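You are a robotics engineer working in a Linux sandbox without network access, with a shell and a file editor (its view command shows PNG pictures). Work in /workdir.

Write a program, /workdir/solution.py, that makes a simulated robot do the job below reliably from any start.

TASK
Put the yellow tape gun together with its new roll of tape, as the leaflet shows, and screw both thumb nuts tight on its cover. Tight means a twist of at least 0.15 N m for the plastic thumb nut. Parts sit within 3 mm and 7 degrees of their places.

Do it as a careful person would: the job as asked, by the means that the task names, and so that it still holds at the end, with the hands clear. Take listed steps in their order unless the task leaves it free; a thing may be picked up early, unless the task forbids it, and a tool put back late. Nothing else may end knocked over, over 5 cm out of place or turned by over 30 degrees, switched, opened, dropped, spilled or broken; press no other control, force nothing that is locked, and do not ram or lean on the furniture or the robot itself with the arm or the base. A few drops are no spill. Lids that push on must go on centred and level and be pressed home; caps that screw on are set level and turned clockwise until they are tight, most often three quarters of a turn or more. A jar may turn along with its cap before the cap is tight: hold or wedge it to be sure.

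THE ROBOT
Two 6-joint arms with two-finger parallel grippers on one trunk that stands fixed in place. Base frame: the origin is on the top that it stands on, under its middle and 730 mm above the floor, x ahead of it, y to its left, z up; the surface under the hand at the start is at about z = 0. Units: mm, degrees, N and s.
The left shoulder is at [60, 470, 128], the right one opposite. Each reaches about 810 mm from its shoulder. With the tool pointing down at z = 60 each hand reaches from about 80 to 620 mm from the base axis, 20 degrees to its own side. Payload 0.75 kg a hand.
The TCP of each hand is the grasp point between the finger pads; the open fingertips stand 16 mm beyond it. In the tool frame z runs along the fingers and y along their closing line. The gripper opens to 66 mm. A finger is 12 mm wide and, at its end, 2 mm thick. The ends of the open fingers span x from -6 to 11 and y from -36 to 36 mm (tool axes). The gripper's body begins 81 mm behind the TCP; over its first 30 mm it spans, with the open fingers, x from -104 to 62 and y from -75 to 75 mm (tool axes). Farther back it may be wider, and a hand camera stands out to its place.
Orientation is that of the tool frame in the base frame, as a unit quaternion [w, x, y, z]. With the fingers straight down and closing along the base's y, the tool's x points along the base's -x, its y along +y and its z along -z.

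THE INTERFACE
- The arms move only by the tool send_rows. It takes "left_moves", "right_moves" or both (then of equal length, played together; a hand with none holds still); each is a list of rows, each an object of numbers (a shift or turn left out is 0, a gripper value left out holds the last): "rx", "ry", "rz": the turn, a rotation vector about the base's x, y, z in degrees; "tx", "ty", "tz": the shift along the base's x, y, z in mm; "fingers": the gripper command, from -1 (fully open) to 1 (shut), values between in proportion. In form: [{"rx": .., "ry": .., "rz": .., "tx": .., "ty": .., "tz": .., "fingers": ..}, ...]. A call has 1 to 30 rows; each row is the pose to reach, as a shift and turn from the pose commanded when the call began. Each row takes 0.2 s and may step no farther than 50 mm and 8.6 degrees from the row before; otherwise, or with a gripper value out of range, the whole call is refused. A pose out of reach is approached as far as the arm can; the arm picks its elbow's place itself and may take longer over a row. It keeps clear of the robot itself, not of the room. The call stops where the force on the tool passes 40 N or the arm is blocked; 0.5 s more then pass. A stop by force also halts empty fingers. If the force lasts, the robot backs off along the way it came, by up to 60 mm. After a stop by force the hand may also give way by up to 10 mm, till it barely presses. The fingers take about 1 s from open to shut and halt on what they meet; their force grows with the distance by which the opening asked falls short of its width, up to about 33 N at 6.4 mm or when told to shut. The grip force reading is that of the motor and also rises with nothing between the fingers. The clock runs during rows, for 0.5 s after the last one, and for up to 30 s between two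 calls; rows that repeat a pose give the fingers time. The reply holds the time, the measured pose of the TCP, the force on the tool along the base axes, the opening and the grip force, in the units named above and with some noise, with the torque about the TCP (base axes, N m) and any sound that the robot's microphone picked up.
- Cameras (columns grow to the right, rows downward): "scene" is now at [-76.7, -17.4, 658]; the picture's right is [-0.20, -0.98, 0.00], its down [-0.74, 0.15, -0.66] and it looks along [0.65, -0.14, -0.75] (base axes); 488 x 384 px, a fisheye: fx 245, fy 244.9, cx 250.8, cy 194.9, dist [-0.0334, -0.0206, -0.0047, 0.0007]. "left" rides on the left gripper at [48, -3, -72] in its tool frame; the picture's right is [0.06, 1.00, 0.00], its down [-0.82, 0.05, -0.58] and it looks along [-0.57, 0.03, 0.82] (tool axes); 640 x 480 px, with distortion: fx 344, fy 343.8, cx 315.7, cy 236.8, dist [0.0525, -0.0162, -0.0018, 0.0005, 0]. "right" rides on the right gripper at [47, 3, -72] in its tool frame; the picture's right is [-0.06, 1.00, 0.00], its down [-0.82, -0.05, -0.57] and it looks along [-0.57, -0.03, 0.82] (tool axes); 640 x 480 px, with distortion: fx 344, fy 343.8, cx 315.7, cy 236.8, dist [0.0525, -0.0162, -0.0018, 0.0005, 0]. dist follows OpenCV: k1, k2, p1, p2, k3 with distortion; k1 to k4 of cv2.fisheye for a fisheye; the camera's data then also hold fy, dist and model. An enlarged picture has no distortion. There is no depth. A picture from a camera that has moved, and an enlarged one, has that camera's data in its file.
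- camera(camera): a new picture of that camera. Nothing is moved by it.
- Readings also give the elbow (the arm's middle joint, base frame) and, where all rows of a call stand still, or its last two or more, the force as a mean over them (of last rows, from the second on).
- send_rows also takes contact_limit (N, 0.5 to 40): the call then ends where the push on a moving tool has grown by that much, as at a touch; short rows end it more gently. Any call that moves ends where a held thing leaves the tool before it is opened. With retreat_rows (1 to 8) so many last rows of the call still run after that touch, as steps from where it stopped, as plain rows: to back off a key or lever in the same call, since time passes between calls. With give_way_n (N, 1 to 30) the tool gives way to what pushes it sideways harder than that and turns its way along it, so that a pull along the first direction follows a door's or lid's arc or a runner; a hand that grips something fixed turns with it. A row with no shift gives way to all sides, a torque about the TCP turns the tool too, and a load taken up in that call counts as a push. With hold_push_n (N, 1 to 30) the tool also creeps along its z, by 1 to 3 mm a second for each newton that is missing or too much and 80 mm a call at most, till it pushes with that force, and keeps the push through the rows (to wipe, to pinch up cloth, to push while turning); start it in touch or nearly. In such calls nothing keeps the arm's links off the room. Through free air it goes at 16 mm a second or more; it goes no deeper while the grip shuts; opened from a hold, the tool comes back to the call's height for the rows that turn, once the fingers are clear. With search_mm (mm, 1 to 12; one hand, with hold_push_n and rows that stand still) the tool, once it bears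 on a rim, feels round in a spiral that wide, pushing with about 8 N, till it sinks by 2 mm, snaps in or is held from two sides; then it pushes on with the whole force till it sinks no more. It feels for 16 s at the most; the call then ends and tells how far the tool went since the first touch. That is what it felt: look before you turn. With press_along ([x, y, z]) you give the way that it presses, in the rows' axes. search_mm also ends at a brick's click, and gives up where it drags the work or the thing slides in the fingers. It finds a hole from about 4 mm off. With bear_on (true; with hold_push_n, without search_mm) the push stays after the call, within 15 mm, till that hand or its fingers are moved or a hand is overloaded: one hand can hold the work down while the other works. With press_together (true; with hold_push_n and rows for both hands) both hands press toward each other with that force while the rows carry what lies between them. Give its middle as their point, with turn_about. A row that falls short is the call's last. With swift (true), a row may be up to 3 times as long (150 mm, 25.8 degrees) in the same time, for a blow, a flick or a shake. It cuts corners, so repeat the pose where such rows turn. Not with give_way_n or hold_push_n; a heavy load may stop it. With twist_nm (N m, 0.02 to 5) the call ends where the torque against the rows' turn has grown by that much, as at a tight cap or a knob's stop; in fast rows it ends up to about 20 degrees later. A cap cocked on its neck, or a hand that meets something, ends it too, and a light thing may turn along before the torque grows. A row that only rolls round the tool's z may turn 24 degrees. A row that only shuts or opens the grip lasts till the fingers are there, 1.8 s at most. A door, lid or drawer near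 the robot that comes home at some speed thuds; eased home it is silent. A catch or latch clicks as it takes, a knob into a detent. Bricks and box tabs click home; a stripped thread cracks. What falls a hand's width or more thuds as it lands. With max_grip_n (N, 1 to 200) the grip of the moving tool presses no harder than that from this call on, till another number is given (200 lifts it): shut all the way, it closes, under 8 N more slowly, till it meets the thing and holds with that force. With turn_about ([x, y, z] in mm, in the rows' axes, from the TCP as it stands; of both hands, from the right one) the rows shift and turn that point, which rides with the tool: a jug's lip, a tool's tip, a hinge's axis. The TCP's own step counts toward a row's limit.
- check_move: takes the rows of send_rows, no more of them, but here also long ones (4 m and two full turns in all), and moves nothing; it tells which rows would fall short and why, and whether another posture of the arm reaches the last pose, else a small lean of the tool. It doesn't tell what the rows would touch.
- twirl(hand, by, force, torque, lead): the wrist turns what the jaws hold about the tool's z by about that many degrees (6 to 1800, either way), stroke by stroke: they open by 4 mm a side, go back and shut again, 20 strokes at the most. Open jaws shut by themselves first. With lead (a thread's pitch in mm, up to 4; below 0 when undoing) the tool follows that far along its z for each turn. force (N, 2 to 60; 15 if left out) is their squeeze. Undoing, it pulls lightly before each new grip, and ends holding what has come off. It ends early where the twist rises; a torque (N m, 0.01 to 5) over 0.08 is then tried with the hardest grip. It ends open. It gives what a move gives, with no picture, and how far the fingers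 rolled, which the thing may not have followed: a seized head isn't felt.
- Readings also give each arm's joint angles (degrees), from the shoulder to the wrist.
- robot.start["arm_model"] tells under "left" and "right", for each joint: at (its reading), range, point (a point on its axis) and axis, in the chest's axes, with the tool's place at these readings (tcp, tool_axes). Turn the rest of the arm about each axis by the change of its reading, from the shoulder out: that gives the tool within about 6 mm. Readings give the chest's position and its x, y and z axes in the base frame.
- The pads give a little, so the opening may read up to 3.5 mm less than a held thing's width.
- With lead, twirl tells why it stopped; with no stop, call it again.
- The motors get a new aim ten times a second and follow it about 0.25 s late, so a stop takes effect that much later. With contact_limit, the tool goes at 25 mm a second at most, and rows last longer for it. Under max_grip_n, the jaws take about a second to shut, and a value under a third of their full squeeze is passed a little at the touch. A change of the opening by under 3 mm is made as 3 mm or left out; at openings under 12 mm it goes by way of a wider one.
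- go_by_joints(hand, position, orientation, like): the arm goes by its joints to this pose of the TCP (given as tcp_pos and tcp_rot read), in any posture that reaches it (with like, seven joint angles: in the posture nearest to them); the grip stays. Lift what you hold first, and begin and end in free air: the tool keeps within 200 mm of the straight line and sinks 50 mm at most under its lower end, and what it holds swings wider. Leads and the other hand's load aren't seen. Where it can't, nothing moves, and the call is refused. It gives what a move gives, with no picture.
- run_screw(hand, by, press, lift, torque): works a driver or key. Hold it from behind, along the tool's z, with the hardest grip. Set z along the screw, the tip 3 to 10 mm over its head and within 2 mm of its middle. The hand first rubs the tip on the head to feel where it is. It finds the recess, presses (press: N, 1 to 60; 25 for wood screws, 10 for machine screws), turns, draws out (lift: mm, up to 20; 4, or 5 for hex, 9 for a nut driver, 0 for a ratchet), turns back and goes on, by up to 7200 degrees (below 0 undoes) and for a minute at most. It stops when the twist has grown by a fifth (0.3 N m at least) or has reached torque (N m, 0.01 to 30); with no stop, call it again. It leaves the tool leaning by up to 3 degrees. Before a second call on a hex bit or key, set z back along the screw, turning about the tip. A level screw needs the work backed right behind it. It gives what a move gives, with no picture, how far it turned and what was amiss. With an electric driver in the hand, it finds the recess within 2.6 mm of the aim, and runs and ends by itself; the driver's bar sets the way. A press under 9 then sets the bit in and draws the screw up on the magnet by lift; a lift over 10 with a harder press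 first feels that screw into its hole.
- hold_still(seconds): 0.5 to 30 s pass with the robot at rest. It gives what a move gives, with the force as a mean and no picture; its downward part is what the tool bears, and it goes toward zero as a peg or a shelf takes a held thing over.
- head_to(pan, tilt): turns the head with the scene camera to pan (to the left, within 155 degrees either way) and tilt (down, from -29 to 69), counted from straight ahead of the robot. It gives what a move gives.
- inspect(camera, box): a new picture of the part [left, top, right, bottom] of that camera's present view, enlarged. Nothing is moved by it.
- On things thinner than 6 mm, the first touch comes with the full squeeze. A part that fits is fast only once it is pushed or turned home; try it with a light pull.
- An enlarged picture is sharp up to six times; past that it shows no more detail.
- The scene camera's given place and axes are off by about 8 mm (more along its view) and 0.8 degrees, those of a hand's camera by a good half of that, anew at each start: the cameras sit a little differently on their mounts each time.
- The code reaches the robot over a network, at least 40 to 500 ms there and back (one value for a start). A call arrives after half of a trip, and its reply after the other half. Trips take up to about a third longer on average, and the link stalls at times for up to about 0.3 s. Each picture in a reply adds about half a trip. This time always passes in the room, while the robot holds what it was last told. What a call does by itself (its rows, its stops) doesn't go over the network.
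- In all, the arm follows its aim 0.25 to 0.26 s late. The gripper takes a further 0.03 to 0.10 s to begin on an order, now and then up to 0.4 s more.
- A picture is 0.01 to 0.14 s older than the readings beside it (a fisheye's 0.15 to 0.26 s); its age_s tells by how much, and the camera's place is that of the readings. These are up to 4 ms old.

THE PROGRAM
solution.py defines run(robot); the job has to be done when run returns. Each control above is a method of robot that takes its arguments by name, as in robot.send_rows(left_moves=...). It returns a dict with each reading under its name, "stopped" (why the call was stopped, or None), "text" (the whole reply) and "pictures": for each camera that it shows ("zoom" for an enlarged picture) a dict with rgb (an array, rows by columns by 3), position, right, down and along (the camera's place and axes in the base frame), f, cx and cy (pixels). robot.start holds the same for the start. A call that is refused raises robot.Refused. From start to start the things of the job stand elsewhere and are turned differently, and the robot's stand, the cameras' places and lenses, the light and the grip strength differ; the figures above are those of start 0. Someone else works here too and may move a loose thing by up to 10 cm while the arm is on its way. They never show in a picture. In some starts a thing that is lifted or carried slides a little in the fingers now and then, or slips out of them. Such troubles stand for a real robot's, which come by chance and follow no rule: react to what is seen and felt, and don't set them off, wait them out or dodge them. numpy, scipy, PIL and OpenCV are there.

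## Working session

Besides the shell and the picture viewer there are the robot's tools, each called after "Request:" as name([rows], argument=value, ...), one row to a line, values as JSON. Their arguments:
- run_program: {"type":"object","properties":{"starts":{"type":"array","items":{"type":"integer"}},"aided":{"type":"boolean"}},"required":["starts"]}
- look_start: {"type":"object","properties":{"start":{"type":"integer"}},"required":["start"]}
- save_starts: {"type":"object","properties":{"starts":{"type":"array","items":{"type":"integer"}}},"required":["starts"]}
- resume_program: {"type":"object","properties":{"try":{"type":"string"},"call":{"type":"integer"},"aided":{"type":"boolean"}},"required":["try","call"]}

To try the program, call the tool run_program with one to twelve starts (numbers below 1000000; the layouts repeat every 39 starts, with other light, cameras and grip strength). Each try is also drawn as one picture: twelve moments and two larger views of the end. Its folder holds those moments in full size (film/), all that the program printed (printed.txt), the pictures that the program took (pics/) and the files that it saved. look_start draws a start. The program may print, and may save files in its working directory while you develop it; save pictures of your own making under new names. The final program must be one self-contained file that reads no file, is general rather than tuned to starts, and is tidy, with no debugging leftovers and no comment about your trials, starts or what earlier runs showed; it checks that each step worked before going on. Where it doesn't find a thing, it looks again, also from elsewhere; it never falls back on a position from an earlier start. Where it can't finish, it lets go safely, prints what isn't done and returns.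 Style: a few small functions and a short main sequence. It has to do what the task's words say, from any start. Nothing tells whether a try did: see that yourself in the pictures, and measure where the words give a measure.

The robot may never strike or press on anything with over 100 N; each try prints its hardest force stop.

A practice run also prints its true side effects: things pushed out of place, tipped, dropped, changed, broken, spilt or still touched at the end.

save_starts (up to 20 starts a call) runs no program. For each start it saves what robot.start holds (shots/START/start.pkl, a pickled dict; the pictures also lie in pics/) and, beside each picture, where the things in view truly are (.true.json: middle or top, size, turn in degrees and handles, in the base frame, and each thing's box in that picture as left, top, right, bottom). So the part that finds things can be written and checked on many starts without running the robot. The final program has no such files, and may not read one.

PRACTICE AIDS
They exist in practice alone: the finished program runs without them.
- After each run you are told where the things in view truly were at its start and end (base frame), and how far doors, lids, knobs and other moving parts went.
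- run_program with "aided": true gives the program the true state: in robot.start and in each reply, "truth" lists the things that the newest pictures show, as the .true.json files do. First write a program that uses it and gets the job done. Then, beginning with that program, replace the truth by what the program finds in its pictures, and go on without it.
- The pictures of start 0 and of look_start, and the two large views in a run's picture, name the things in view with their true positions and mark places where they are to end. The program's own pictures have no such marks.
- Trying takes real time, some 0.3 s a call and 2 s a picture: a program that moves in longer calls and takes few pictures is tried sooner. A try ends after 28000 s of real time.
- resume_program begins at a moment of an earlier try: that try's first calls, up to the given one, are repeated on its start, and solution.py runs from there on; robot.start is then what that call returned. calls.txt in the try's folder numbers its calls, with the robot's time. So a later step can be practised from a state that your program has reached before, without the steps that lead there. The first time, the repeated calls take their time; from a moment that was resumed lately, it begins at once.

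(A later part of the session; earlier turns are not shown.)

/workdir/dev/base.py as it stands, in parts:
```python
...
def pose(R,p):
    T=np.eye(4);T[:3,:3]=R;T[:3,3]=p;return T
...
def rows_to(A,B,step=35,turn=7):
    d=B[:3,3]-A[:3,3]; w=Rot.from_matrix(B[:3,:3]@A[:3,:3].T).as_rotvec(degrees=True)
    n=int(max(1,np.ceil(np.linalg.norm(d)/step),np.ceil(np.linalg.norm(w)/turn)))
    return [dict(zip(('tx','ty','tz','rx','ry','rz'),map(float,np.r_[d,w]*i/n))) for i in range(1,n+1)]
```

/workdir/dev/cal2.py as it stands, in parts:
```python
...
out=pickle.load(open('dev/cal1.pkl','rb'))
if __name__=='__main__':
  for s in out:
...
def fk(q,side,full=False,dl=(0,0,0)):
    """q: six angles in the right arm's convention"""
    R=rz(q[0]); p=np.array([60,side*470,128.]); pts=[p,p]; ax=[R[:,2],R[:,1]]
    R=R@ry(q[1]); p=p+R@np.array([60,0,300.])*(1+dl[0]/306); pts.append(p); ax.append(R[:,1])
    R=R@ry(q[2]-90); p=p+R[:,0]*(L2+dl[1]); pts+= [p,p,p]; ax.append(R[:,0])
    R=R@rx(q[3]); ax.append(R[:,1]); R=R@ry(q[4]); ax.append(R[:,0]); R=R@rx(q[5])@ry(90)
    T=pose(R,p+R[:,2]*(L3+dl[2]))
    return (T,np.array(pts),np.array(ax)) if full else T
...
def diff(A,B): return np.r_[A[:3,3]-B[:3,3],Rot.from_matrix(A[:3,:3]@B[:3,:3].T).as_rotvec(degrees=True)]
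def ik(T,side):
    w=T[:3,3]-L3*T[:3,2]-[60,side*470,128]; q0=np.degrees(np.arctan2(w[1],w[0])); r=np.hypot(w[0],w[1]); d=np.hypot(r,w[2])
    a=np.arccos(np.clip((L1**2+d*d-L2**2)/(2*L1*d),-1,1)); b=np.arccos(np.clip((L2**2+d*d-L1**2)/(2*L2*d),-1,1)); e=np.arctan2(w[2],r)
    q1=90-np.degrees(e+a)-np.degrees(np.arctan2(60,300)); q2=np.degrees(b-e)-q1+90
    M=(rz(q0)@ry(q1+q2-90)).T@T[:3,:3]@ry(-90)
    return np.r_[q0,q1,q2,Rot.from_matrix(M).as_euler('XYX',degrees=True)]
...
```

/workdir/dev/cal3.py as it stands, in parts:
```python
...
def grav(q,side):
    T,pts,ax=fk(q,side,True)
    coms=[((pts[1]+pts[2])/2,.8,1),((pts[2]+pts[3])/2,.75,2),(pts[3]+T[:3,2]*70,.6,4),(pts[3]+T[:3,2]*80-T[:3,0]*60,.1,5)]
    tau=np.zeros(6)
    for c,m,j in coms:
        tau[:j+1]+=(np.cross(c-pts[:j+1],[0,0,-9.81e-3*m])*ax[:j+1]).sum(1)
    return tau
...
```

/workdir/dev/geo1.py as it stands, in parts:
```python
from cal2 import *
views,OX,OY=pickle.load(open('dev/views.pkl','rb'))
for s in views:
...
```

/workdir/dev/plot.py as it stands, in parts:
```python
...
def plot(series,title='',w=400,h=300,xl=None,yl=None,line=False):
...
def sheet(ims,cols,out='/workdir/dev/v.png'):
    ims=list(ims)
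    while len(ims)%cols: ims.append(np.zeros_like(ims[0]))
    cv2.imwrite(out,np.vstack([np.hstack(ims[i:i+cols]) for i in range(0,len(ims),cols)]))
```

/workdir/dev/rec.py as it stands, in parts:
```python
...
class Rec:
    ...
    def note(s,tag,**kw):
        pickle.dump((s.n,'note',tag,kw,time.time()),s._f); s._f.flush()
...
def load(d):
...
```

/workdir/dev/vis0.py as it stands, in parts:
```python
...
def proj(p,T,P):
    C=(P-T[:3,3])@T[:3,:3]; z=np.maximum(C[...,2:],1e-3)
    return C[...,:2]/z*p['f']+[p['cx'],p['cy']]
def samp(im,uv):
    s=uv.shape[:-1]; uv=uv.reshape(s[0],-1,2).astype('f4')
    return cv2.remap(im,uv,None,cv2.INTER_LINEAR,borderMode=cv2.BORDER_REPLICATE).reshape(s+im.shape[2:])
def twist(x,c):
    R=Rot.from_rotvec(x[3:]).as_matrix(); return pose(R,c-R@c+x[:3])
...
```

View /workdir/dev/v.png

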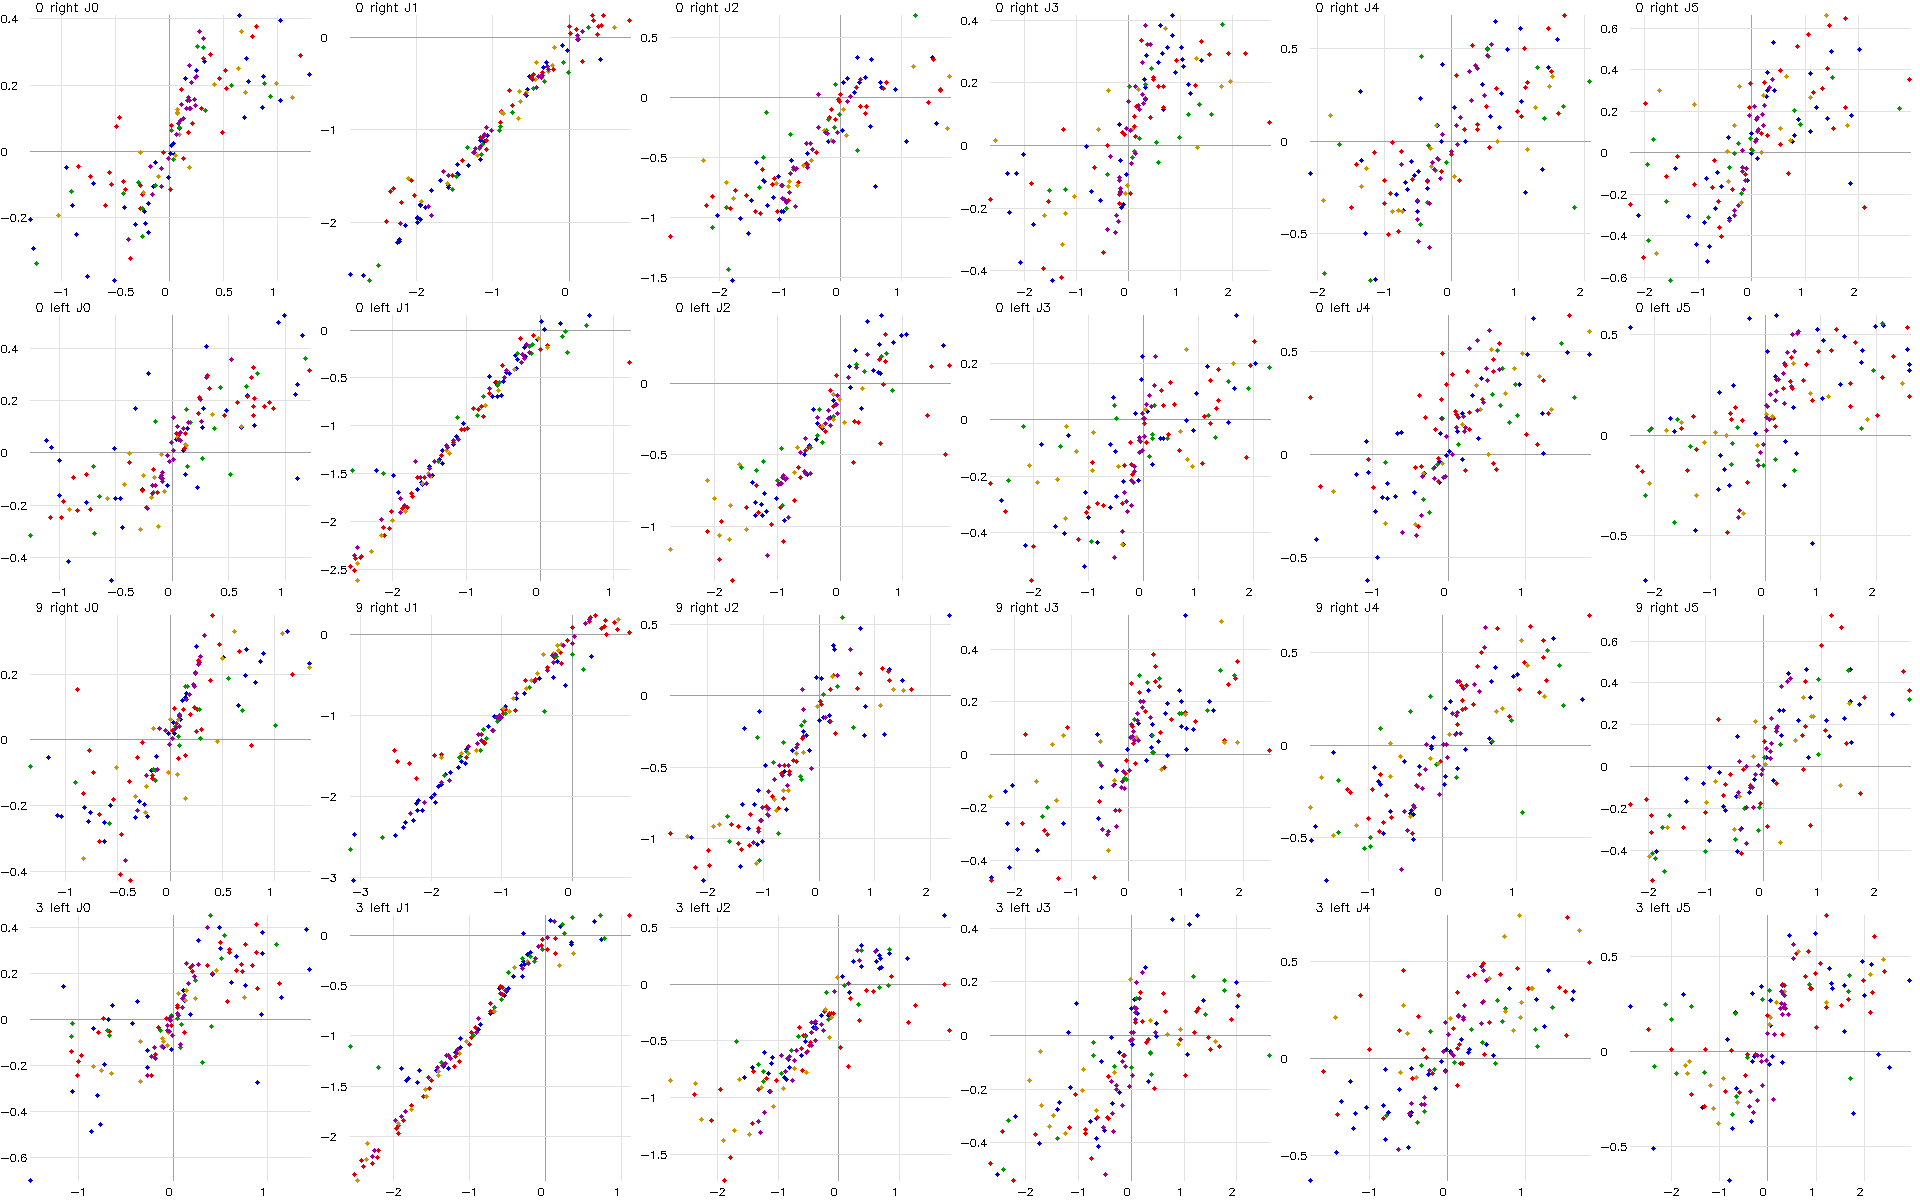

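```bash
cd /workdir && cat > dev/fr3.py <<'E'
from cal3 import *; from rec import load; from plot import *
for h,side in (('right',-1),('left',1)):
    E=[];F=[]
    for s in (0,3,9):
        S=[e[3] for e in load(f'runs/008_start{s}') if e[1]=='note']
        Q=np.array([ik(tcp(d['r'],h),side) for d in S]); C=np.array([d['q'][h] for d in S]); N=np.array([d['n'] for d in S])
        E.append(C-Q); tau=[]
        for d,q in zip(S,Q):
            T,pts,ax=fk(q,side,True); tau.append((np.cross(ax,T[:3,3]-pts)@d['r'][h+'_force'])/1000+ax@d['r'][h+'_torque'])
        tau=np.array(tau); e=C-Q; H=len(S)//2
        for sl in (slice(0,H),slice(H,None)):
            fit=np.array([np.polyfit(tau[sl,j],e[sl,j],1) for j in range(6)]); print(h,s,'deg/Nm',fit[:,0],'zero',fit[:,1],'res',(e[sl]-tau[sl]*fit[:,0]-fit[:,1]).std(0),'grav',grav(Q[sl][0],side)[1:3])
    E=np.array(E); print(h,'between starts',E.std(0,ddof=1).mean(0))
    if h=='right':
        for i in range(1,16): print(N[i],(C[i]-C[i-1])[[0,2,5]],E[:,i,0],E[:,i,2],E[:,i,5])
E
python3 dev/fr3.py
```

```text
right 0 deg/Nm [-0.32 -0.25 -0.11 -0.41 -0.03 -2.99] zero [-0.01 -1.16 -0.38  0.04  0.   -0.  ] res [0.16 0.56 0.4  0.19 0.35 0.24] grav [7.4  3.15]
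right 0 deg/Nm [-0.31 -0.26 -0.14 -0.6  -0.   -0.66] zero [ 0.08 -0.59 -0.37  0.03  0.01  0.1 ] res [0.13 0.59 0.2  0.18 0.28 0.28] grav [3.66 2.69]
right 3 deg/Nm [-0.15 -0.21 -0.12 -0.37 -0.03 -3.95] zero [ 0.03 -1.34 -0.24  0.02 -0.07  0.04] res [0.13 0.61 0.36 0.17 0.3  0.22] grav [7.4  3.15]
right 3 deg/Nm [-0.28 -0.22 -0.15 -0.63  0.01 -1.86] zero [-0.   -0.64 -0.43  0.05  0.08  0.  ] res [0.13 0.59 0.2  0.19 0.26 0.27] grav [3.67 2.7 ]
right 9 deg/Nm [-0.42 -0.21 -0.1  -0.45 -0.05 -4.62] zero [ 0.04 -1.29 -0.32  0.01 -0.05  0.  ] res [0.13 0.59 0.37 0.2  0.31 0.22] grav [7.39 3.15]
right 9 deg/Nm [-0.4  -0.18 -0.17 -0.53 -0.02 -1.51] zero [-0.01 -0.56 -0.45  0.01  0.06  0.02] res [0.16 0.61 0.19 0.2  0.33 0.25] grav [3.66 2.7 ]
right between starts [0.1  0.12 0.18 0.12 0.18 0.16]
1 [-1.    0.56  1.33] [-0.16 -0.1  -0.21] [ 0.16  0.14 -0.28] [0.17 0.11 0.12]
3 [ 0.5  -0.36 -0.19] [0.12 0.18 0.  ] [-0.19 -0.27 -0.33] [ 0.07  0.11 -0.19]
1 [ 0.12  0.61 -0.49] [0.24 0.28 0.09] [0.16 0.39 0.32] [ 0.07  0.11 -0.19]
0 [0. 0. 0.] [0.22 0.23 0.07] [0.01 0.36 0.15] [ 0.05  0.05 -0.1 ]
1 [-0.64  0.04 -0.84] [-0.17 -0.   -0.2 ] [ 0.12  0.36 -0.18] [-0.45 -0.39 -0.01]
3 [ 0.04 -0.14  0.03] [-0.1   0.02 -0.09] [-0.14  0.2  -0.21] [-0.07  0.14  0.04]
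1 [ 0.98 -0.41 -0.81] [0.23 0.21 0.26] [-0.47 -0.21 -0.53] [-0.34 -0.01 -0.03]
1 [-0.22 -0.74  0.63] [-0.01 -0.03  0.02] [-0.9  -0.68 -0.93] [0.39 0.29 0.22]
0 [0. 0. 0.] [-0.02  0.    0.  ] [-0.87 -0.65 -0.83] [0.35 0.31 0.18]
3 [ 0.28  1.16 -0.67] [0.32 0.28 0.09] [-0.44 -0.06  0.07] [-0.01 -0.07 -0.35]
1 [-0.27 -1.22  0.78] [-0.01  0.15 -0.09] [-1.01 -1.01 -0.76] [0.05 0.6  0.45]
1 [-0.94 -0.26  0.36] [-0.05 -0.05 -0.23] [-0.69 -0.95 -1.02] [0.53 0.39 0.33]
3 [ 0.93 -0.58 -1.33] [0.21 0.26 0.09] [-0.5  -0.82 -1.02] [-0.31 -0.21 -0.41]
0 [0. 0. 0.] [0.21 0.26 0.07] [-0.38 -0.8  -0.78] [-0.3  -0.21 -0.3 ]
1 [0.44 0.61 1.8 ] [0.41 0.23 0.25] [ 0.04 -0.15 -0.38] [0.49 0.45 0.47]
left 0 deg/Nm [-0.47 -0.22 -0.15 -0.27 -0.04 -0.51] zero [ 0.02 -0.68 -0.27 -0.11  0.05  0.1 ] res [0.18 0.54 0.2  0.2  0.27 0.31] grav [2.71 2.65]
left 0 deg/Nm [-0.33 -0.12 -0.1  -0.57 -0.04 -3.  ] zero [ 0.01 -1.33 -0.53 -0.09  0.16  0.12] res [0.14 0.73 0.3  0.17 0.25 0.21] grav [6.59 3.08]
left 3 deg/Nm [-0.36 -0.17 -0.16 -0.5  -0.05 -0.71] zero [ 0.03 -0.56 -0.24 -0.06 -0.05  0.09] res [0.22 0.52 0.19 0.22 0.23 0.28] grav [2.72 2.65]
left 3 deg/Nm [-0.29 -0.12 -0.12 -0.58 -0.01 -3.87] zero [ 0.03 -1.2  -0.68 -0.12  0.21  0.14] res [0.15 0.71 0.25 0.16 0.24 0.23] grav [6.6  3.08]
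left 9 deg/Nm [-0.44 -0.23 -0.17 -0.28 -0.05 -0.96] zero [-0.   -0.76 -0.15 -0.04 -0.03  0.03] res [0.18 0.57 0.2  0.15 0.27 0.25] grav [2.71 2.65]
left 9 deg/Nm [-0.34 -0.08 -0.14 -0.69 -0.   -4.79] zero [-0.03 -1.27 -0.6  -0.1   0.13  0.08] res [0.15 0.74 0.2  0.2  0.23 0.23] grav [6.6  3.08]
left between starts [0.11 0.13 0.17 0.11 0.16 0.17]
```

```bash
cd /workdir && cat > solution.py <<'E'
import sys; sys.path.insert(0,'/workdir/dev')
import os; here=os.getcwd(); os.chdir('/workdir')
from cal2 import *; from rec import Rec
os.chdir(here)
def run(robot):
    robot=Rec(robot); r=robot.start; h='right'
    robot.send_rows(left_moves=rows_to(tcp(r,'left'),pose(DOWN,[300,400,200])))
    S={}
    def reset():
        robot.go_by_joints(hand=h,position=[350,-130,150],orientation=[0,0,1,0]); S['T']=pose(DOWN,[350,-130,150]); S['q']=ik(S['T'],-1)
    def step(tag,dq,n=1,rep=0):
        rows=[rows_to(S['T'],fk(S['q']+np.array(dq)*i/n,-1),500,50)[-1] for i in range(1,n+1)]
        S['q']=S['q']+dq; S['T']=fk(S['q'],-1)
        r=robot.send_rows(right_moves=rows+rows[-1:]*rep); robot.note(tag,q=S['q'],r={k:v for k,v in r.items() if k!='text'})
    u=np.array([1,1.5,-2,1,1,1.])
    reset()
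    for i in range(16): step('pingpong',u*2*(-1)**i)
    for i in range(16): step('pingpong slow',u*2*(-1)**i,6)
    for i in range(12): step('zero',u*0)
    for i in range(12): step('tiny',u*.002)
    for a in (.03,.1,.3):
        reset(); step('x',u*2)
        for i in range(20): step(f'ramp {a}',u*a)
    reset(); step('x',u*2)
    for i in range(16): step('only J0',np.eye(6)[0]*.5)
    for i in range(16): step('only J5',np.eye(6)[5]*2)
E
cat > dev/fr4.py <<'E'
from cal3 import *; from rec import load; from plot import *
import glob
L=[e for e in load(sorted(glob.glob('runs/*'))[-1]) if e[1]=='note']; ims=[]
for tag in dict.fromkeys(e[2] for e in L):
    if tag=='x': continue
    S=[e[3] for e in L if e[2]==tag]
    Q=np.array([ik(tcp(d['r'],'right'),-1) for d in S]); C=np.array([d['q'] for d in S])
    ims.append(plot([(np.arange(len(S)),(C-Q)[:,j]) for j in range(6)],tag,500,380,line=True))
sheet(ims,3)
E
```

```text
(no output)
```

Request:
run_program(starts=[9])

```text
start 9: the program ran to its end; ended at 171 s after 158 calls; force stops 0; side effects: none; picture: runs/009_start9/film.png
truly, at the start (base frame, mm): large reel gear middle [265.0, -155.0, 22.0], turned -90.0 degrees; idler gear middle [198.0, -70.0, 22.0], turned 16.0 degrees; small winding gear middle [377.0, -436.0, 22.0], turned -16.0 degrees; adhesive tape roll middle [455.0, -515.0, 17.0], turned -40.0 degrees; take-up spool middle [448.0, -397.0, 18.0], turned 76.0 degrees; nose roller middle [152.0, -225.0, 10.0], turned 27.0 degrees; reel guard middle [160.0, 135.0, 9.0], turned 134.0 degrees; tape gun cover middle [407.0, 156.0, 19.0], turned 83.0 degrees; plastic thumb nut middle [250.0, -28.0, 16.0], turned -102.0 degrees; plastic thumb nut middle [270.0, 235.0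, 16.0], turned -132.0 degrees; wooden stamp middle [290.0, 620.0, 11.0], turned -82.0 degrees; box leaflet middle [518.0, 780.0, 133.0], turned -90.0 degrees; tape gun body middle [386.0, -142.0, 30.0], turned -90.0 degrees; grey project board middle [345.0, -130.0, 13.0], turned -90.0 degrees
truly, at the end (base frame, mm): large reel gear middle [265.0, -155.0, 22.0], turned -90.0 degrees; idler gear middle [198.0, -70.0, 22.0], turned 16.0 degrees; small winding gear middle [377.0, -436.0, 22.0], turned -16.0 degrees; adhesive tape roll middle [455.0, -515.0, 17.0], turned -40.0 degrees; take-up spool middle [448.0, -397.0, 18.0], turned 76.0 degrees; nose roller middle [152.0, -225.0, 10.0], turned 27.0 degrees; reel guard middle [160.0, 135.0, 9.0], turned 134.0 degrees; tape gun cover middle [407.0, 156.0, 19.0], turned 83.0 degrees; plastic thumb nut middle [250.0, -28.0, 16.0], turned -102.0 degrees; plastic thumb nut middle [270.0, 235.0, 16.0], turned -132.0 degrees; grey project board middle [345.0, -130.0, 13.0], turned -90.0 degrees; tape gun body middle [386.0, -142.0, 30.0], turned -90.0 degrees; wooden stamp middle [290.0, 620.0, 11.0], turned -82.0 degrees; tape gun leaflet middle [610.0, -130.0, 133.0], turned -90.0 degrees; box leaflet middle [518.0, 780.0, 133.0], turned -90.0 degrees
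```

```bash
cd /workdir && python3 dev/fr4.py
```

```text
(no output)
```

View /workdir/dev/v.png

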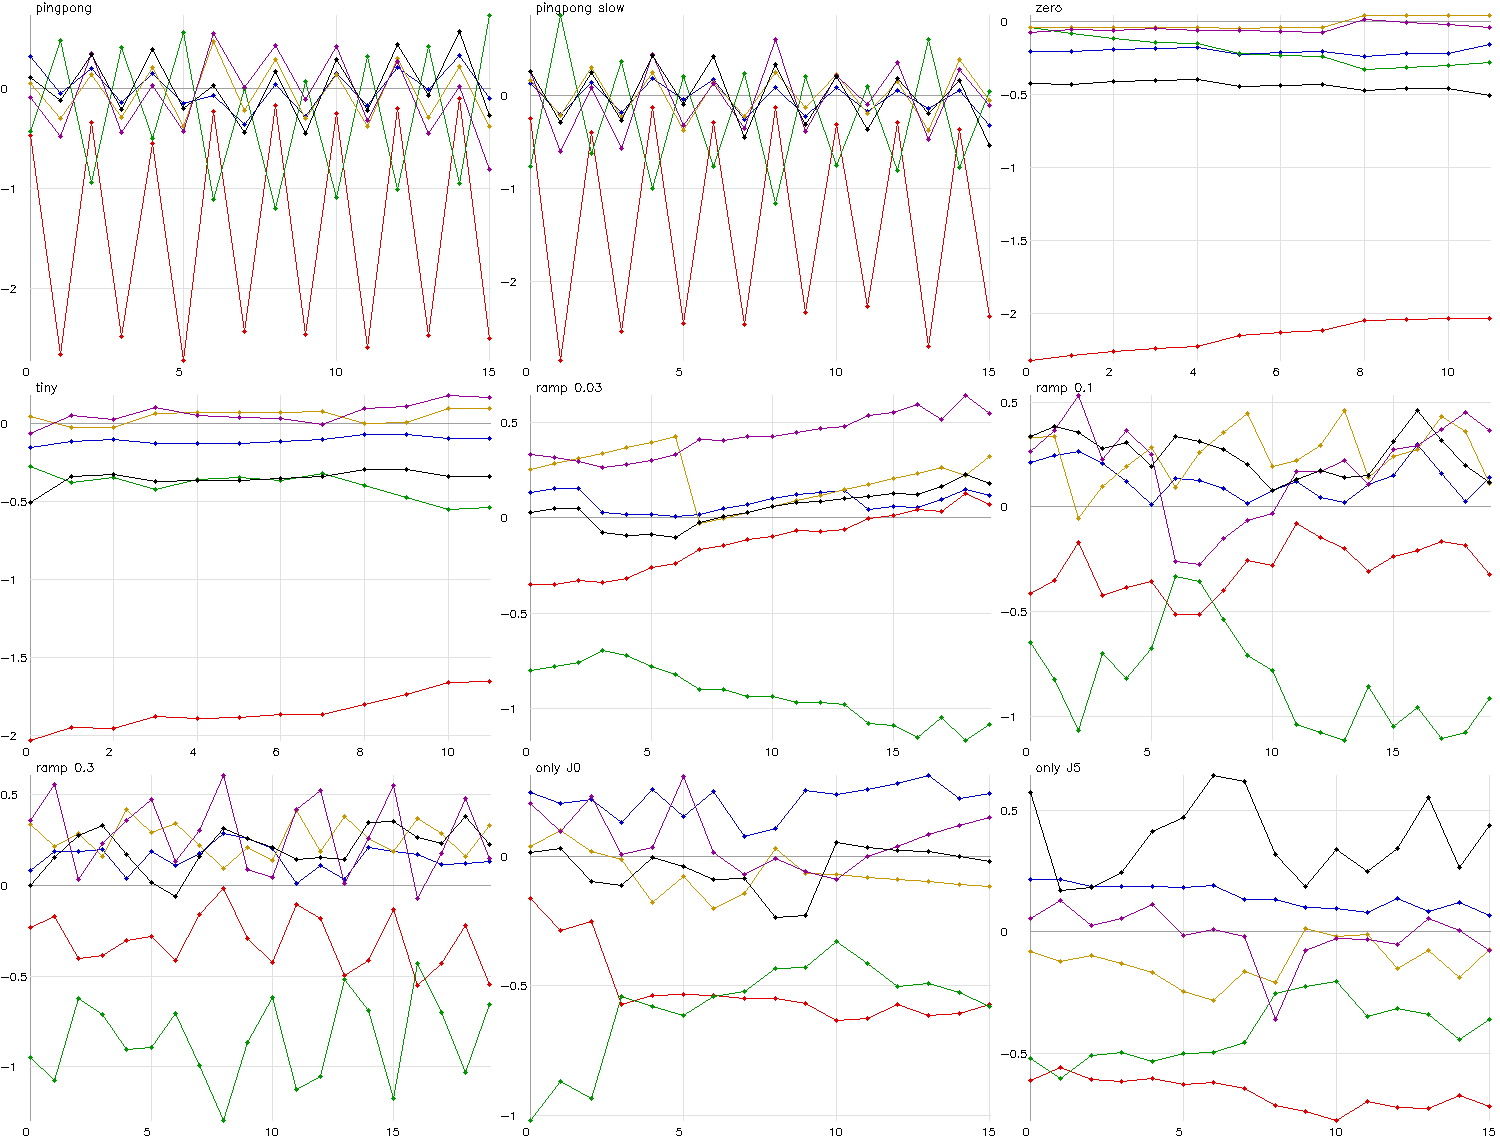

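```bash
cd /workdir && python3 - <<'E'
s=open('solution.py').read()
s=s[:s.index("    u=np.array")]+'''    u=np.array([1,2.,-2,1,1,1.])
    def loop(tag,dq,**kw):
        rows=[rows_to(S['T'],fk(S['q']+x,-1),500,50)[-1] for x in (-1.6*u,-1.6*u,dq,dq)]
        S['q']=S['q']+dq; S['T']=fk(S['q'],-1)
        r=robot.send_rows(right_moves=rows,**kw); robot.note(tag,q=S['q'],r={k:v for k,v in r.items() if k!='text'})
    for a in (0,.01,.05,.2):
        reset()
        for i in range(14): loop(f'loop {a}',u*a*(-1)**i)
    for a in (.02,.04,.06):
        reset(); step('x',u*2)
        for i in range(40): step(f'ramp {a}',np.array([1,0,0,1.5,1.5,1])*a)
'''
open('solution.py','w').write(s)
E
```

```text
(no output)
```

Request:
run_program(starts=[9])

```text
start 9: the program ran to its end; ended at 216 s after 187 calls; force stops 0; side effects: none; picture: runs/010_start9/film.png
truly, at the start (base frame, mm): large reel gear middle [265.0, -155.0, 22.0], turned -90.0 degrees; idler gear middle [198.0, -70.0, 22.0], turned 16.0 degrees; small winding gear middle [377.0, -436.0, 22.0], turned -16.0 degrees; adhesive tape roll middle [455.0, -515.0, 17.0], turned -40.0 degrees; take-up spool middle [448.0, -397.0, 18.0], turned 76.0 degrees; nose roller middle [152.0, -225.0, 10.0], turned 27.0 degrees; reel guard middle [160.0, 135.0, 9.0], turned 134.0 degrees; tape gun cover middle [407.0, 156.0, 19.0], turned 83.0 degrees; plastic thumb nut middle [250.0, -28.0, 16.0], turned -102.0 degrees; plastic thumb nut middle [270.0, 235.0, 16.0], turned -132.0 degrees; wooden stamp middle [290.0, 620.0, 11.0], turned -82.0 degrees; box leaflet middle [518.0, 780.0, 133.0], turned -90.0 degrees; tape gun body middle [386.0, -142.0, 30.0], turned -90.0 degrees; grey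 project board middle [345.0, -130.0, 13.0], turned -90.0 degrees
truly, at the end (base frame, mm): large reel gear middle [265.0, -155.0, 22.0], turned -90.0 degrees; idler gear middle [198.0, -70.0, 22.0], turned 16.0 degrees; small winding gear middle [377.0, -436.0, 22.0], turned -16.0 degrees; adhesive tape roll middle [455.0, -515.0, 17.0], turned -40.0 degrees; take-up spool middle [448.0, -397.0, 18.0], turned 76.0 degrees; nose roller middle [152.0, -225.0, 10.0], turned 27.0 degrees; reel guard middle [160.0, 135.0, 9.0], turned 134.0 degrees; tape gun cover middle [407.0, 156.0, 19.0], turned 83.0 degrees; plastic thumb nut middle [250.0, -28.0, 16.0], turned -102.0 degrees; plastic thumb nut middle [270.0, 235.0, 16.0], turned -132.0 degrees; grey project board middle [345.0, -130.0, 13.0], turned -90.0 degrees; tape gun body middle [386.0, -142.0, 30.0], turned -90.0 degrees; wooden stamp middle [290.0, 620.0, 11.0], turned -82.0 degrees; tape gun leaflet middle [610.0, -130.0, 133.0], turned -90.0 degrees; box leaflet middle [518.0, 780.0, 133.0], turned -90.0 degrees
```

```bash
cd /workdir && python3 dev/fr4.py
```

```text
(no output)
```

View /workdir/dev/v.png

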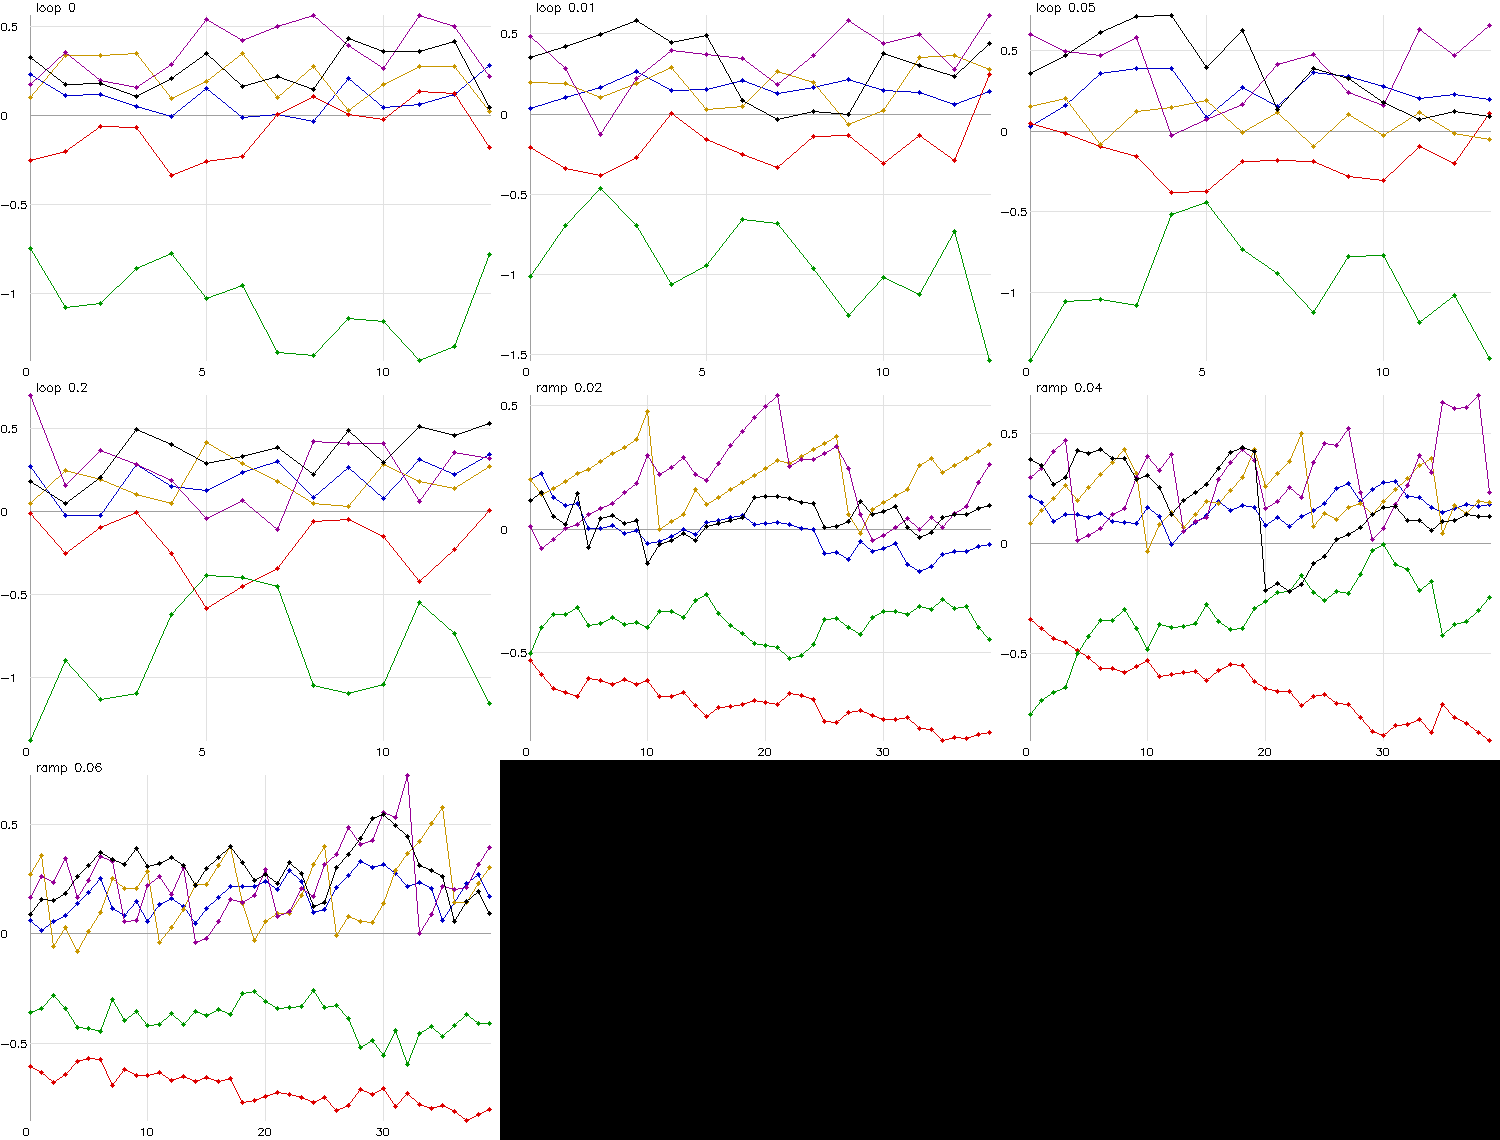

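```bash
cd /workdir
cat > dev/geo2.py <<'E'
from cal2 import *
from scipy.ndimage import gaussian_filter1d as gf
views,OX,OY=pickle.load(open('dev/views.pkl','rb'))
def edge(im,uv,n,R,sign=None):
    s=np.arange(-R-3,R+3.01,.5); t=n[:,::-1]*[1,-1]
    pr=samp(im,uv[:,None,None]+s[None,:,None,None]*n[:,None,None]+np.array([-1,0,1.])[None,None,:,None]*t[:,None,None]).mean(2)
    g=np.linalg.norm(gf(pr,2,axis=1,order=1),axis=2)[:,6:-6]*2; s=s[6:-6]
    i=g.argmax(1); ok=(i>0)&(i<len(s)-1); i=i.clip(1,len(s)-2); k=np.arange(len(i)); a,b,c=g[k,i-1],g[k,i],g[k,i+1]
    return uv+n*(s[i]+.25*(a-c)/np.minimum(a-2*b+c,-1e-9))[:,None],ok&(b>4)&(uv[:,0]>5)&(uv[:,0]<im.shape[1]-6)&(uv[:,1]>5)&(uv[:,1]<im.shape[0]-6),b
def meas(v,T,P,t,R):
    uv=proj(v,T,P); d=proj(v,T,P+t*.1)-uv; n=d[:,::-1]*[1,-1]/np.linalg.norm(d,axis=1)[:,None]
    q,ok,b=edge(v['rgb'].astype('f4'),uv,n,R); return q,n,ok
if __name__=='__main__':
    V=[dict(v,rgb=cv2.imread(v['file'])[...,::-1].copy()) for s in views for v in views[s] if v['n']>100 and np.hypot(*(v['T'][:2,3]-[40,30]))<170]
    px=[(118,1066),(289,1100),(653,1088),(693,1077),(729,1057),(760,1032),(791,999),(813,944),(820,885),(815,843),(804,803),(784,765),(758,733),(726,706),(612,633),(594,624),(573,619),(553,618),(532,622),(277,704),(253,716),(233,735),(64,950)]
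    C=np.array([(112-(y-576)*.25,138-x*.25) for x,y in px])
    def model(x):
        C=x[:-2].reshape(-1,2); d=np.diff(C,axis=0); d/=np.linalg.norm(d,axis=1)[:,None]
        P=np.concatenate([C[i]+np.outer(fr[i],C[i+1]-C[i]) for i in range(len(d))]); t=np.repeat(d,[len(f) for f in fr],0)
        P=np.r_[P,P+t[:,::-1]*[-1,1]*x[-1]]; t=np.r_[t,t]
        return np.c_[P,np.full(len(P),x[-2])],np.c_[t,0*t[:,0]]
    fr=[np.linspace(.12,.88,max(4,int(np.linalg.norm(d)/3))) for d in np.diff(C,axis=0)]
    x=x0=np.r_[C.ravel(),37,3]
    for R in (3,2):
        M=[meas(v,v['T'],*model(x),R) for v in V]
        def res(x):
            P=model(x)[0]
            return np.concatenate([((proj(v,v['T'],P)-q)*n).sum(1)[ok] for v,(q,n,ok) in zip(V,M)]+[(x-x0)*.5])
        o=least_squares(res,x,loss='cauchy',f_scale=.3,max_nfev=12); x=o.x; print(1.48*np.median(abs(o.fun)))
    print(np.round(x[:-2].reshape(-1,2),2).tolist(),x[-2:])
E
OMP_NUM_THREADS=1 python3 dev/geo2.py
cat > dev/geo3.py <<'E'
from geo2 import *
G=[[dict(v,rgb=cv2.imread(v['file'])[...,::-1].copy()) for v in views[s] if v['h']==h][20:44] for s in views for h in ('right','left')]
# per finger: tip front x, tip back x, tip z front, tip z back, tip y gap, thickness, back inner edge slope (x,y), front outer slope (x,y), front inner slope(x)
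f0=np.array([5,-5,16,16,0,2,-.36,.1,.36,.42,.36])
def model(f,w):
    P=[];t=[]
    for sg,g in ((1,f[:11]),(-1,f[11:22])):
        xf,xb,zf,zb,y0,th,bx,by,fx,fy,ix=g; y=w/2+y0
        A=np.array([xb,y,zb]);B=np.array([xf,y,zf]);C=B+[0,th,0]
        for a,b,n in ((A+30*np.array([bx,by,-1]),A,14),(A,B,8),(B,C,3),(C,C+22*np.array([fx,fy,-1]),14),(B,B+22*np.array([ix,by,-1]),8)):
            fr=np.linspace(.3,.7,n) if n==3 else np.linspace(.1,.9,n)
            P.append((a+np.outer(fr,b-a))*[1,sg,1]); t.append(np.tile((b-a)/np.linalg.norm(b-a)*[1,sg,1],(n,1)))
    return np.concatenate(P),np.concatenate(t)
x0=np.r_[f0,f0,np.zeros(48)]; x=x0.copy()
mount=lambda x,k:twist(np.r_[x[22+6*k:25+6*k],np.radians(x[25+6*k:28+6*k])],G[k][0]['Mfit'][:3,3])@G[k][0]['Mfit']
pr=np.r_[[3,3,.3,1,1,1,.1,.1,.1,.1,.1]*2,[.4,.6,1,.05,.05,.3]*8]
for R,fs in ((14,4),(8,2),(4,1),(2,.3)):
    M=[[meas(v,mount(x,k),*model(x,v['opening']),R) for v in V] for k,V in enumerate(G)]
    def res(x):
        cache={}; out=[]
        for k,V in enumerate(G):
            T=mount(x,k)
            for v,(q,n,ok) in zip(V,M[k]):
                if v['opening'] not in cache: cache[v['opening']]=model(x,v['opening'])[0]
                out.append(((proj(v,T,cache[v['opening']])-q)*n).sum(1)[ok])
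        r=np.concatenate(out); return np.r_[r/(1+(r/fs)**2)**.4,(x-x0)/pr*1.]
    o=least_squares(res,x,max_nfev=6,x_scale=pr); x=o.x; print(1.48*np.median(abs(o.fun)))
np.set_printoptions(precision=3); print(x[:22].reshape(2,-1)); print(x[22:].reshape(-1,6))
ims=[]
for k in range(0,8,2):
    v=G[k][3]; im=v['rgb'][...,::-1].copy()
    for u in proj(v,mount(x,k),model(x,v['opening'])[0]): cv2.circle(im,tuple(np.round(u).astype(int)),1,(0,0,255),-1)
    ims.append(im)
from plot import sheet; sheet(ims,2)
E
OMP_NUM_THREADS=1 python3 dev/geo3.py
```

```text
0.1704038279658311
0.1631296734898521
[[-10.78, 108.54], [-18.93, 65.37], [-16.78, -20.9], [-13.22, -34.11], [-8.13, -43.64], [-1.59, -51.63], [7.01, -58.63], [19.21, -64.68], [34.25, -66.87], [45.37, -65.78], [55.05, -62.81], [64.03, -57.99], [71.95, -51.49], [78.41, -43.6], [96.32, -17.37], [99.19, -11.49], [100.62, -6.29], [101.17, -0.34], [100.39, 6.27], [80.46, 69.12], [76.95, 75.71], [70.98, 82.49], [18.58, 122.09]] [37.    3.26]
0.6160362064242428
0.37879342307083314
0.244421351505219
0.1744486088269902
[[ 8.56  -1.489 15.948 15.999 -0.004  1.512 -0.358  0.1    0.198  0.446  0.382]
 [ 8.585 -1.523 15.882 15.953 -0.145 -5.577 -0.361  0.1    0.336  0.229  0.355]]
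[[-0.368 -0.614  0.306  0.009 -0.014  0.114]
 [-0.063  0.841  0.01  -0.032  0.02  -0.106]
 [-0.609  0.091  0.207  0.034 -0.021 -0.258]
 [ 0.386 -0.406 -0.315 -0.017  0.002 -0.256]
 [-0.548 -0.48   0.684  0.065 -0.02  -0.297]
 [ 0.852  0.396 -0.413 -0.031  0.013 -0.065]
 [-0.618 -0.531  1.29   0.039 -0.008 -0.467]
 [ 0.716  0.653  0.17  -0.044  0.027  0.014]]
```

View /workdir/dev/v.png

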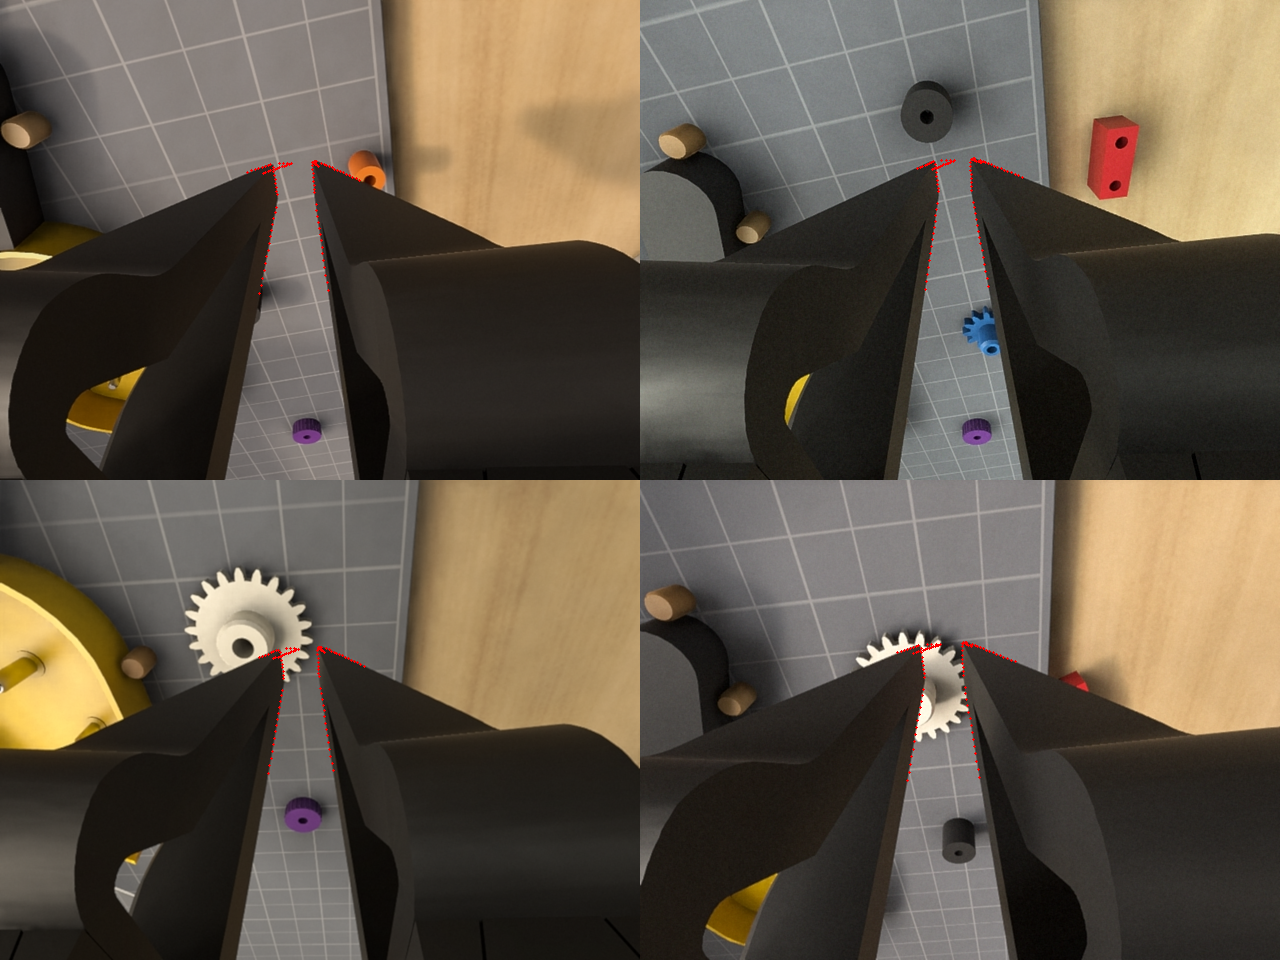

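```bash
cd /workdir && mkdir -p src && cat > src/10_base.py <<'E'
"""Put the tape gun together as its leaflet shows.

The board's printed grid calibrates all three cameras and both arms. Every part is found by
fitting its edges in enlarged pictures, measured again in the fingers, and steered onto its pin.
Poses are 4x4 matrices in the board's frame, whose origin is on the table under the board's
middle; lengths are in mm and angles in degrees.
"""
from dataclasses import dataclass
from itertools import product

import cv2
import numpy as np
from scipy.ndimage import gaussian_filter1d
from scipy.optimize import least_squares
from scipy.spatial.transform import Rotation


class Trouble(Exception):
    """A step did not work; it may be worth another try."""


# ---------------------------------------------------------------- geometry

X, Y, Z = np.eye(3)
DOWN = np.diag([-1.0, 1.0, -1.0, 1.0])


def shift(by):
    """The pose that shifts by a vector; like its fellows it also takes stacks."""
    by = np.asarray(by, float)
    pose = np.zeros(by.shape[:-1] + (4, 4)) + np.eye(4)
    pose[..., :3, 3] = by
    return pose


def turn(axis, angle=1.0):
    """The pose that turns about the origin by the rotation vector axis * angle."""
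    vector = np.asarray(angle, float)[..., None] * axis
    pose = shift(0 * vector)
    matrix = Rotation.from_rotvec(vector.reshape(-1, 3), degrees=True).as_matrix()
    pose[..., :3, :3] = matrix.reshape(vector.shape + (3,))
    return pose


def nudge(pose, step):
    """The pose shifted by step[:3] and turned on the spot by step[3:]."""
    moved = turn(step[..., 3:]) @ pose
    moved[..., :3, 3] = pose[..., :3, 3] + step[..., :3]
    return moved


def gap(start, goal):
    """The step that nudges start into goal."""
    rotation = Rotation.from_matrix(goal[..., :3, :3] @ np.swapaxes(start[..., :3, :3], -1, -2))
    return np.concatenate([goal[..., :3, 3] - start[..., :3, 3], rotation.as_rotvec(degrees=True)], -1)


def rotate(pose, vectors):
    return vectors @ np.swapaxes(pose[..., :3, :3], -1, -2)


def apply(pose, points):
    offset = pose[..., :3, 3]
    return rotate(pose, points) + (offset if np.ndim(points) == 1 else offset[..., None, :])


def inverse(pose):
    return np.linalg.inv(pose)


def length(vectors):
    return np.linalg.norm(vectors, axis=-1)


def unit(vectors):
    return vectors / (length(vectors)[..., None] + 1e-9)


def dot(a, b):
    return np.einsum("...i,...i->...", a, b)


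def angle_between(a, b):
    return np.degrees(np.arccos(np.clip(dot(a, b), -1, 1)))


def heading(vector):
    return np.degrees(np.arctan2(vector[..., 1], vector[..., 0]))


def wrap(value, period=360.0):
    return (value + period / 2) % period - period / 2


def at_height(points, z):
    return np.c_[points, np.full(len(points), float(z))]


def along(corners, spacing):
    """Points spread along a chain of corners, and the chain's direction at each."""
    points, directions = [], []
    for a, b in zip(corners[:-1], corners[1:]):
        count = max(1, round(length(b - a) / spacing))
        points += [a + (b - a) * (i + 0.5) / count for i in range(count)]
        directions += [unit(b - a)] * count
    return np.array(points), np.array(directions)


E
cat > dev/build.sh <<'E'
#!/bin/bash
cat /workdir/src/*.py > /workdir/dev/tg.py
E
chmod +x dev/build.sh
cat > dev/geo4.py <<'E'
exec(open('dev/geo3.py').read().replace("(-1,f[11:22])","(-1,f[:11])").replace("[5,-5,16,16,0,2,-.36,.1,.36,.42,.36]","[8.55,-1.5,16,16,0,1.5,-.36,.1,.2,.446,.36]").replace("((14,4),(8,2),","((6,2),").replace("C+22","C+34").replace("A+30","A+45"))
E
OMP_NUM_THREADS=1 python3 dev/geo4.py
```

```text
0.29784192549562655
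0.26244552164795204
0.21526167924847656
[[ 8.553 -1.496 15.914 15.882 -0.061  1.579 -0.357  0.099  0.195  0.451  0.371]
 [ 8.55  -1.5   16.    16.     0.     1.5   -0.36   0.1    0.2    0.446  0.36 ]]
[[-0.331 -0.607  0.254  0.006 -0.     0.214]
 [-0.082  0.677 -0.175 -0.048  0.02  -0.171]
 [-0.552  0.12   0.145  0.036 -0.006 -0.146]
 [ 0.422 -0.567 -0.462 -0.046 -0.018 -0.299]
 [-0.48  -0.424  0.656  0.077 -0.018 -0.174]
 [ 0.87   0.185 -0.576 -0.073 -0.006 -0.145]
 [-0.586 -0.509  1.211  0.042  0.019 -0.359]
 [ 0.738  0.494  0.02  -0.069  0.012 -0.027]]
```

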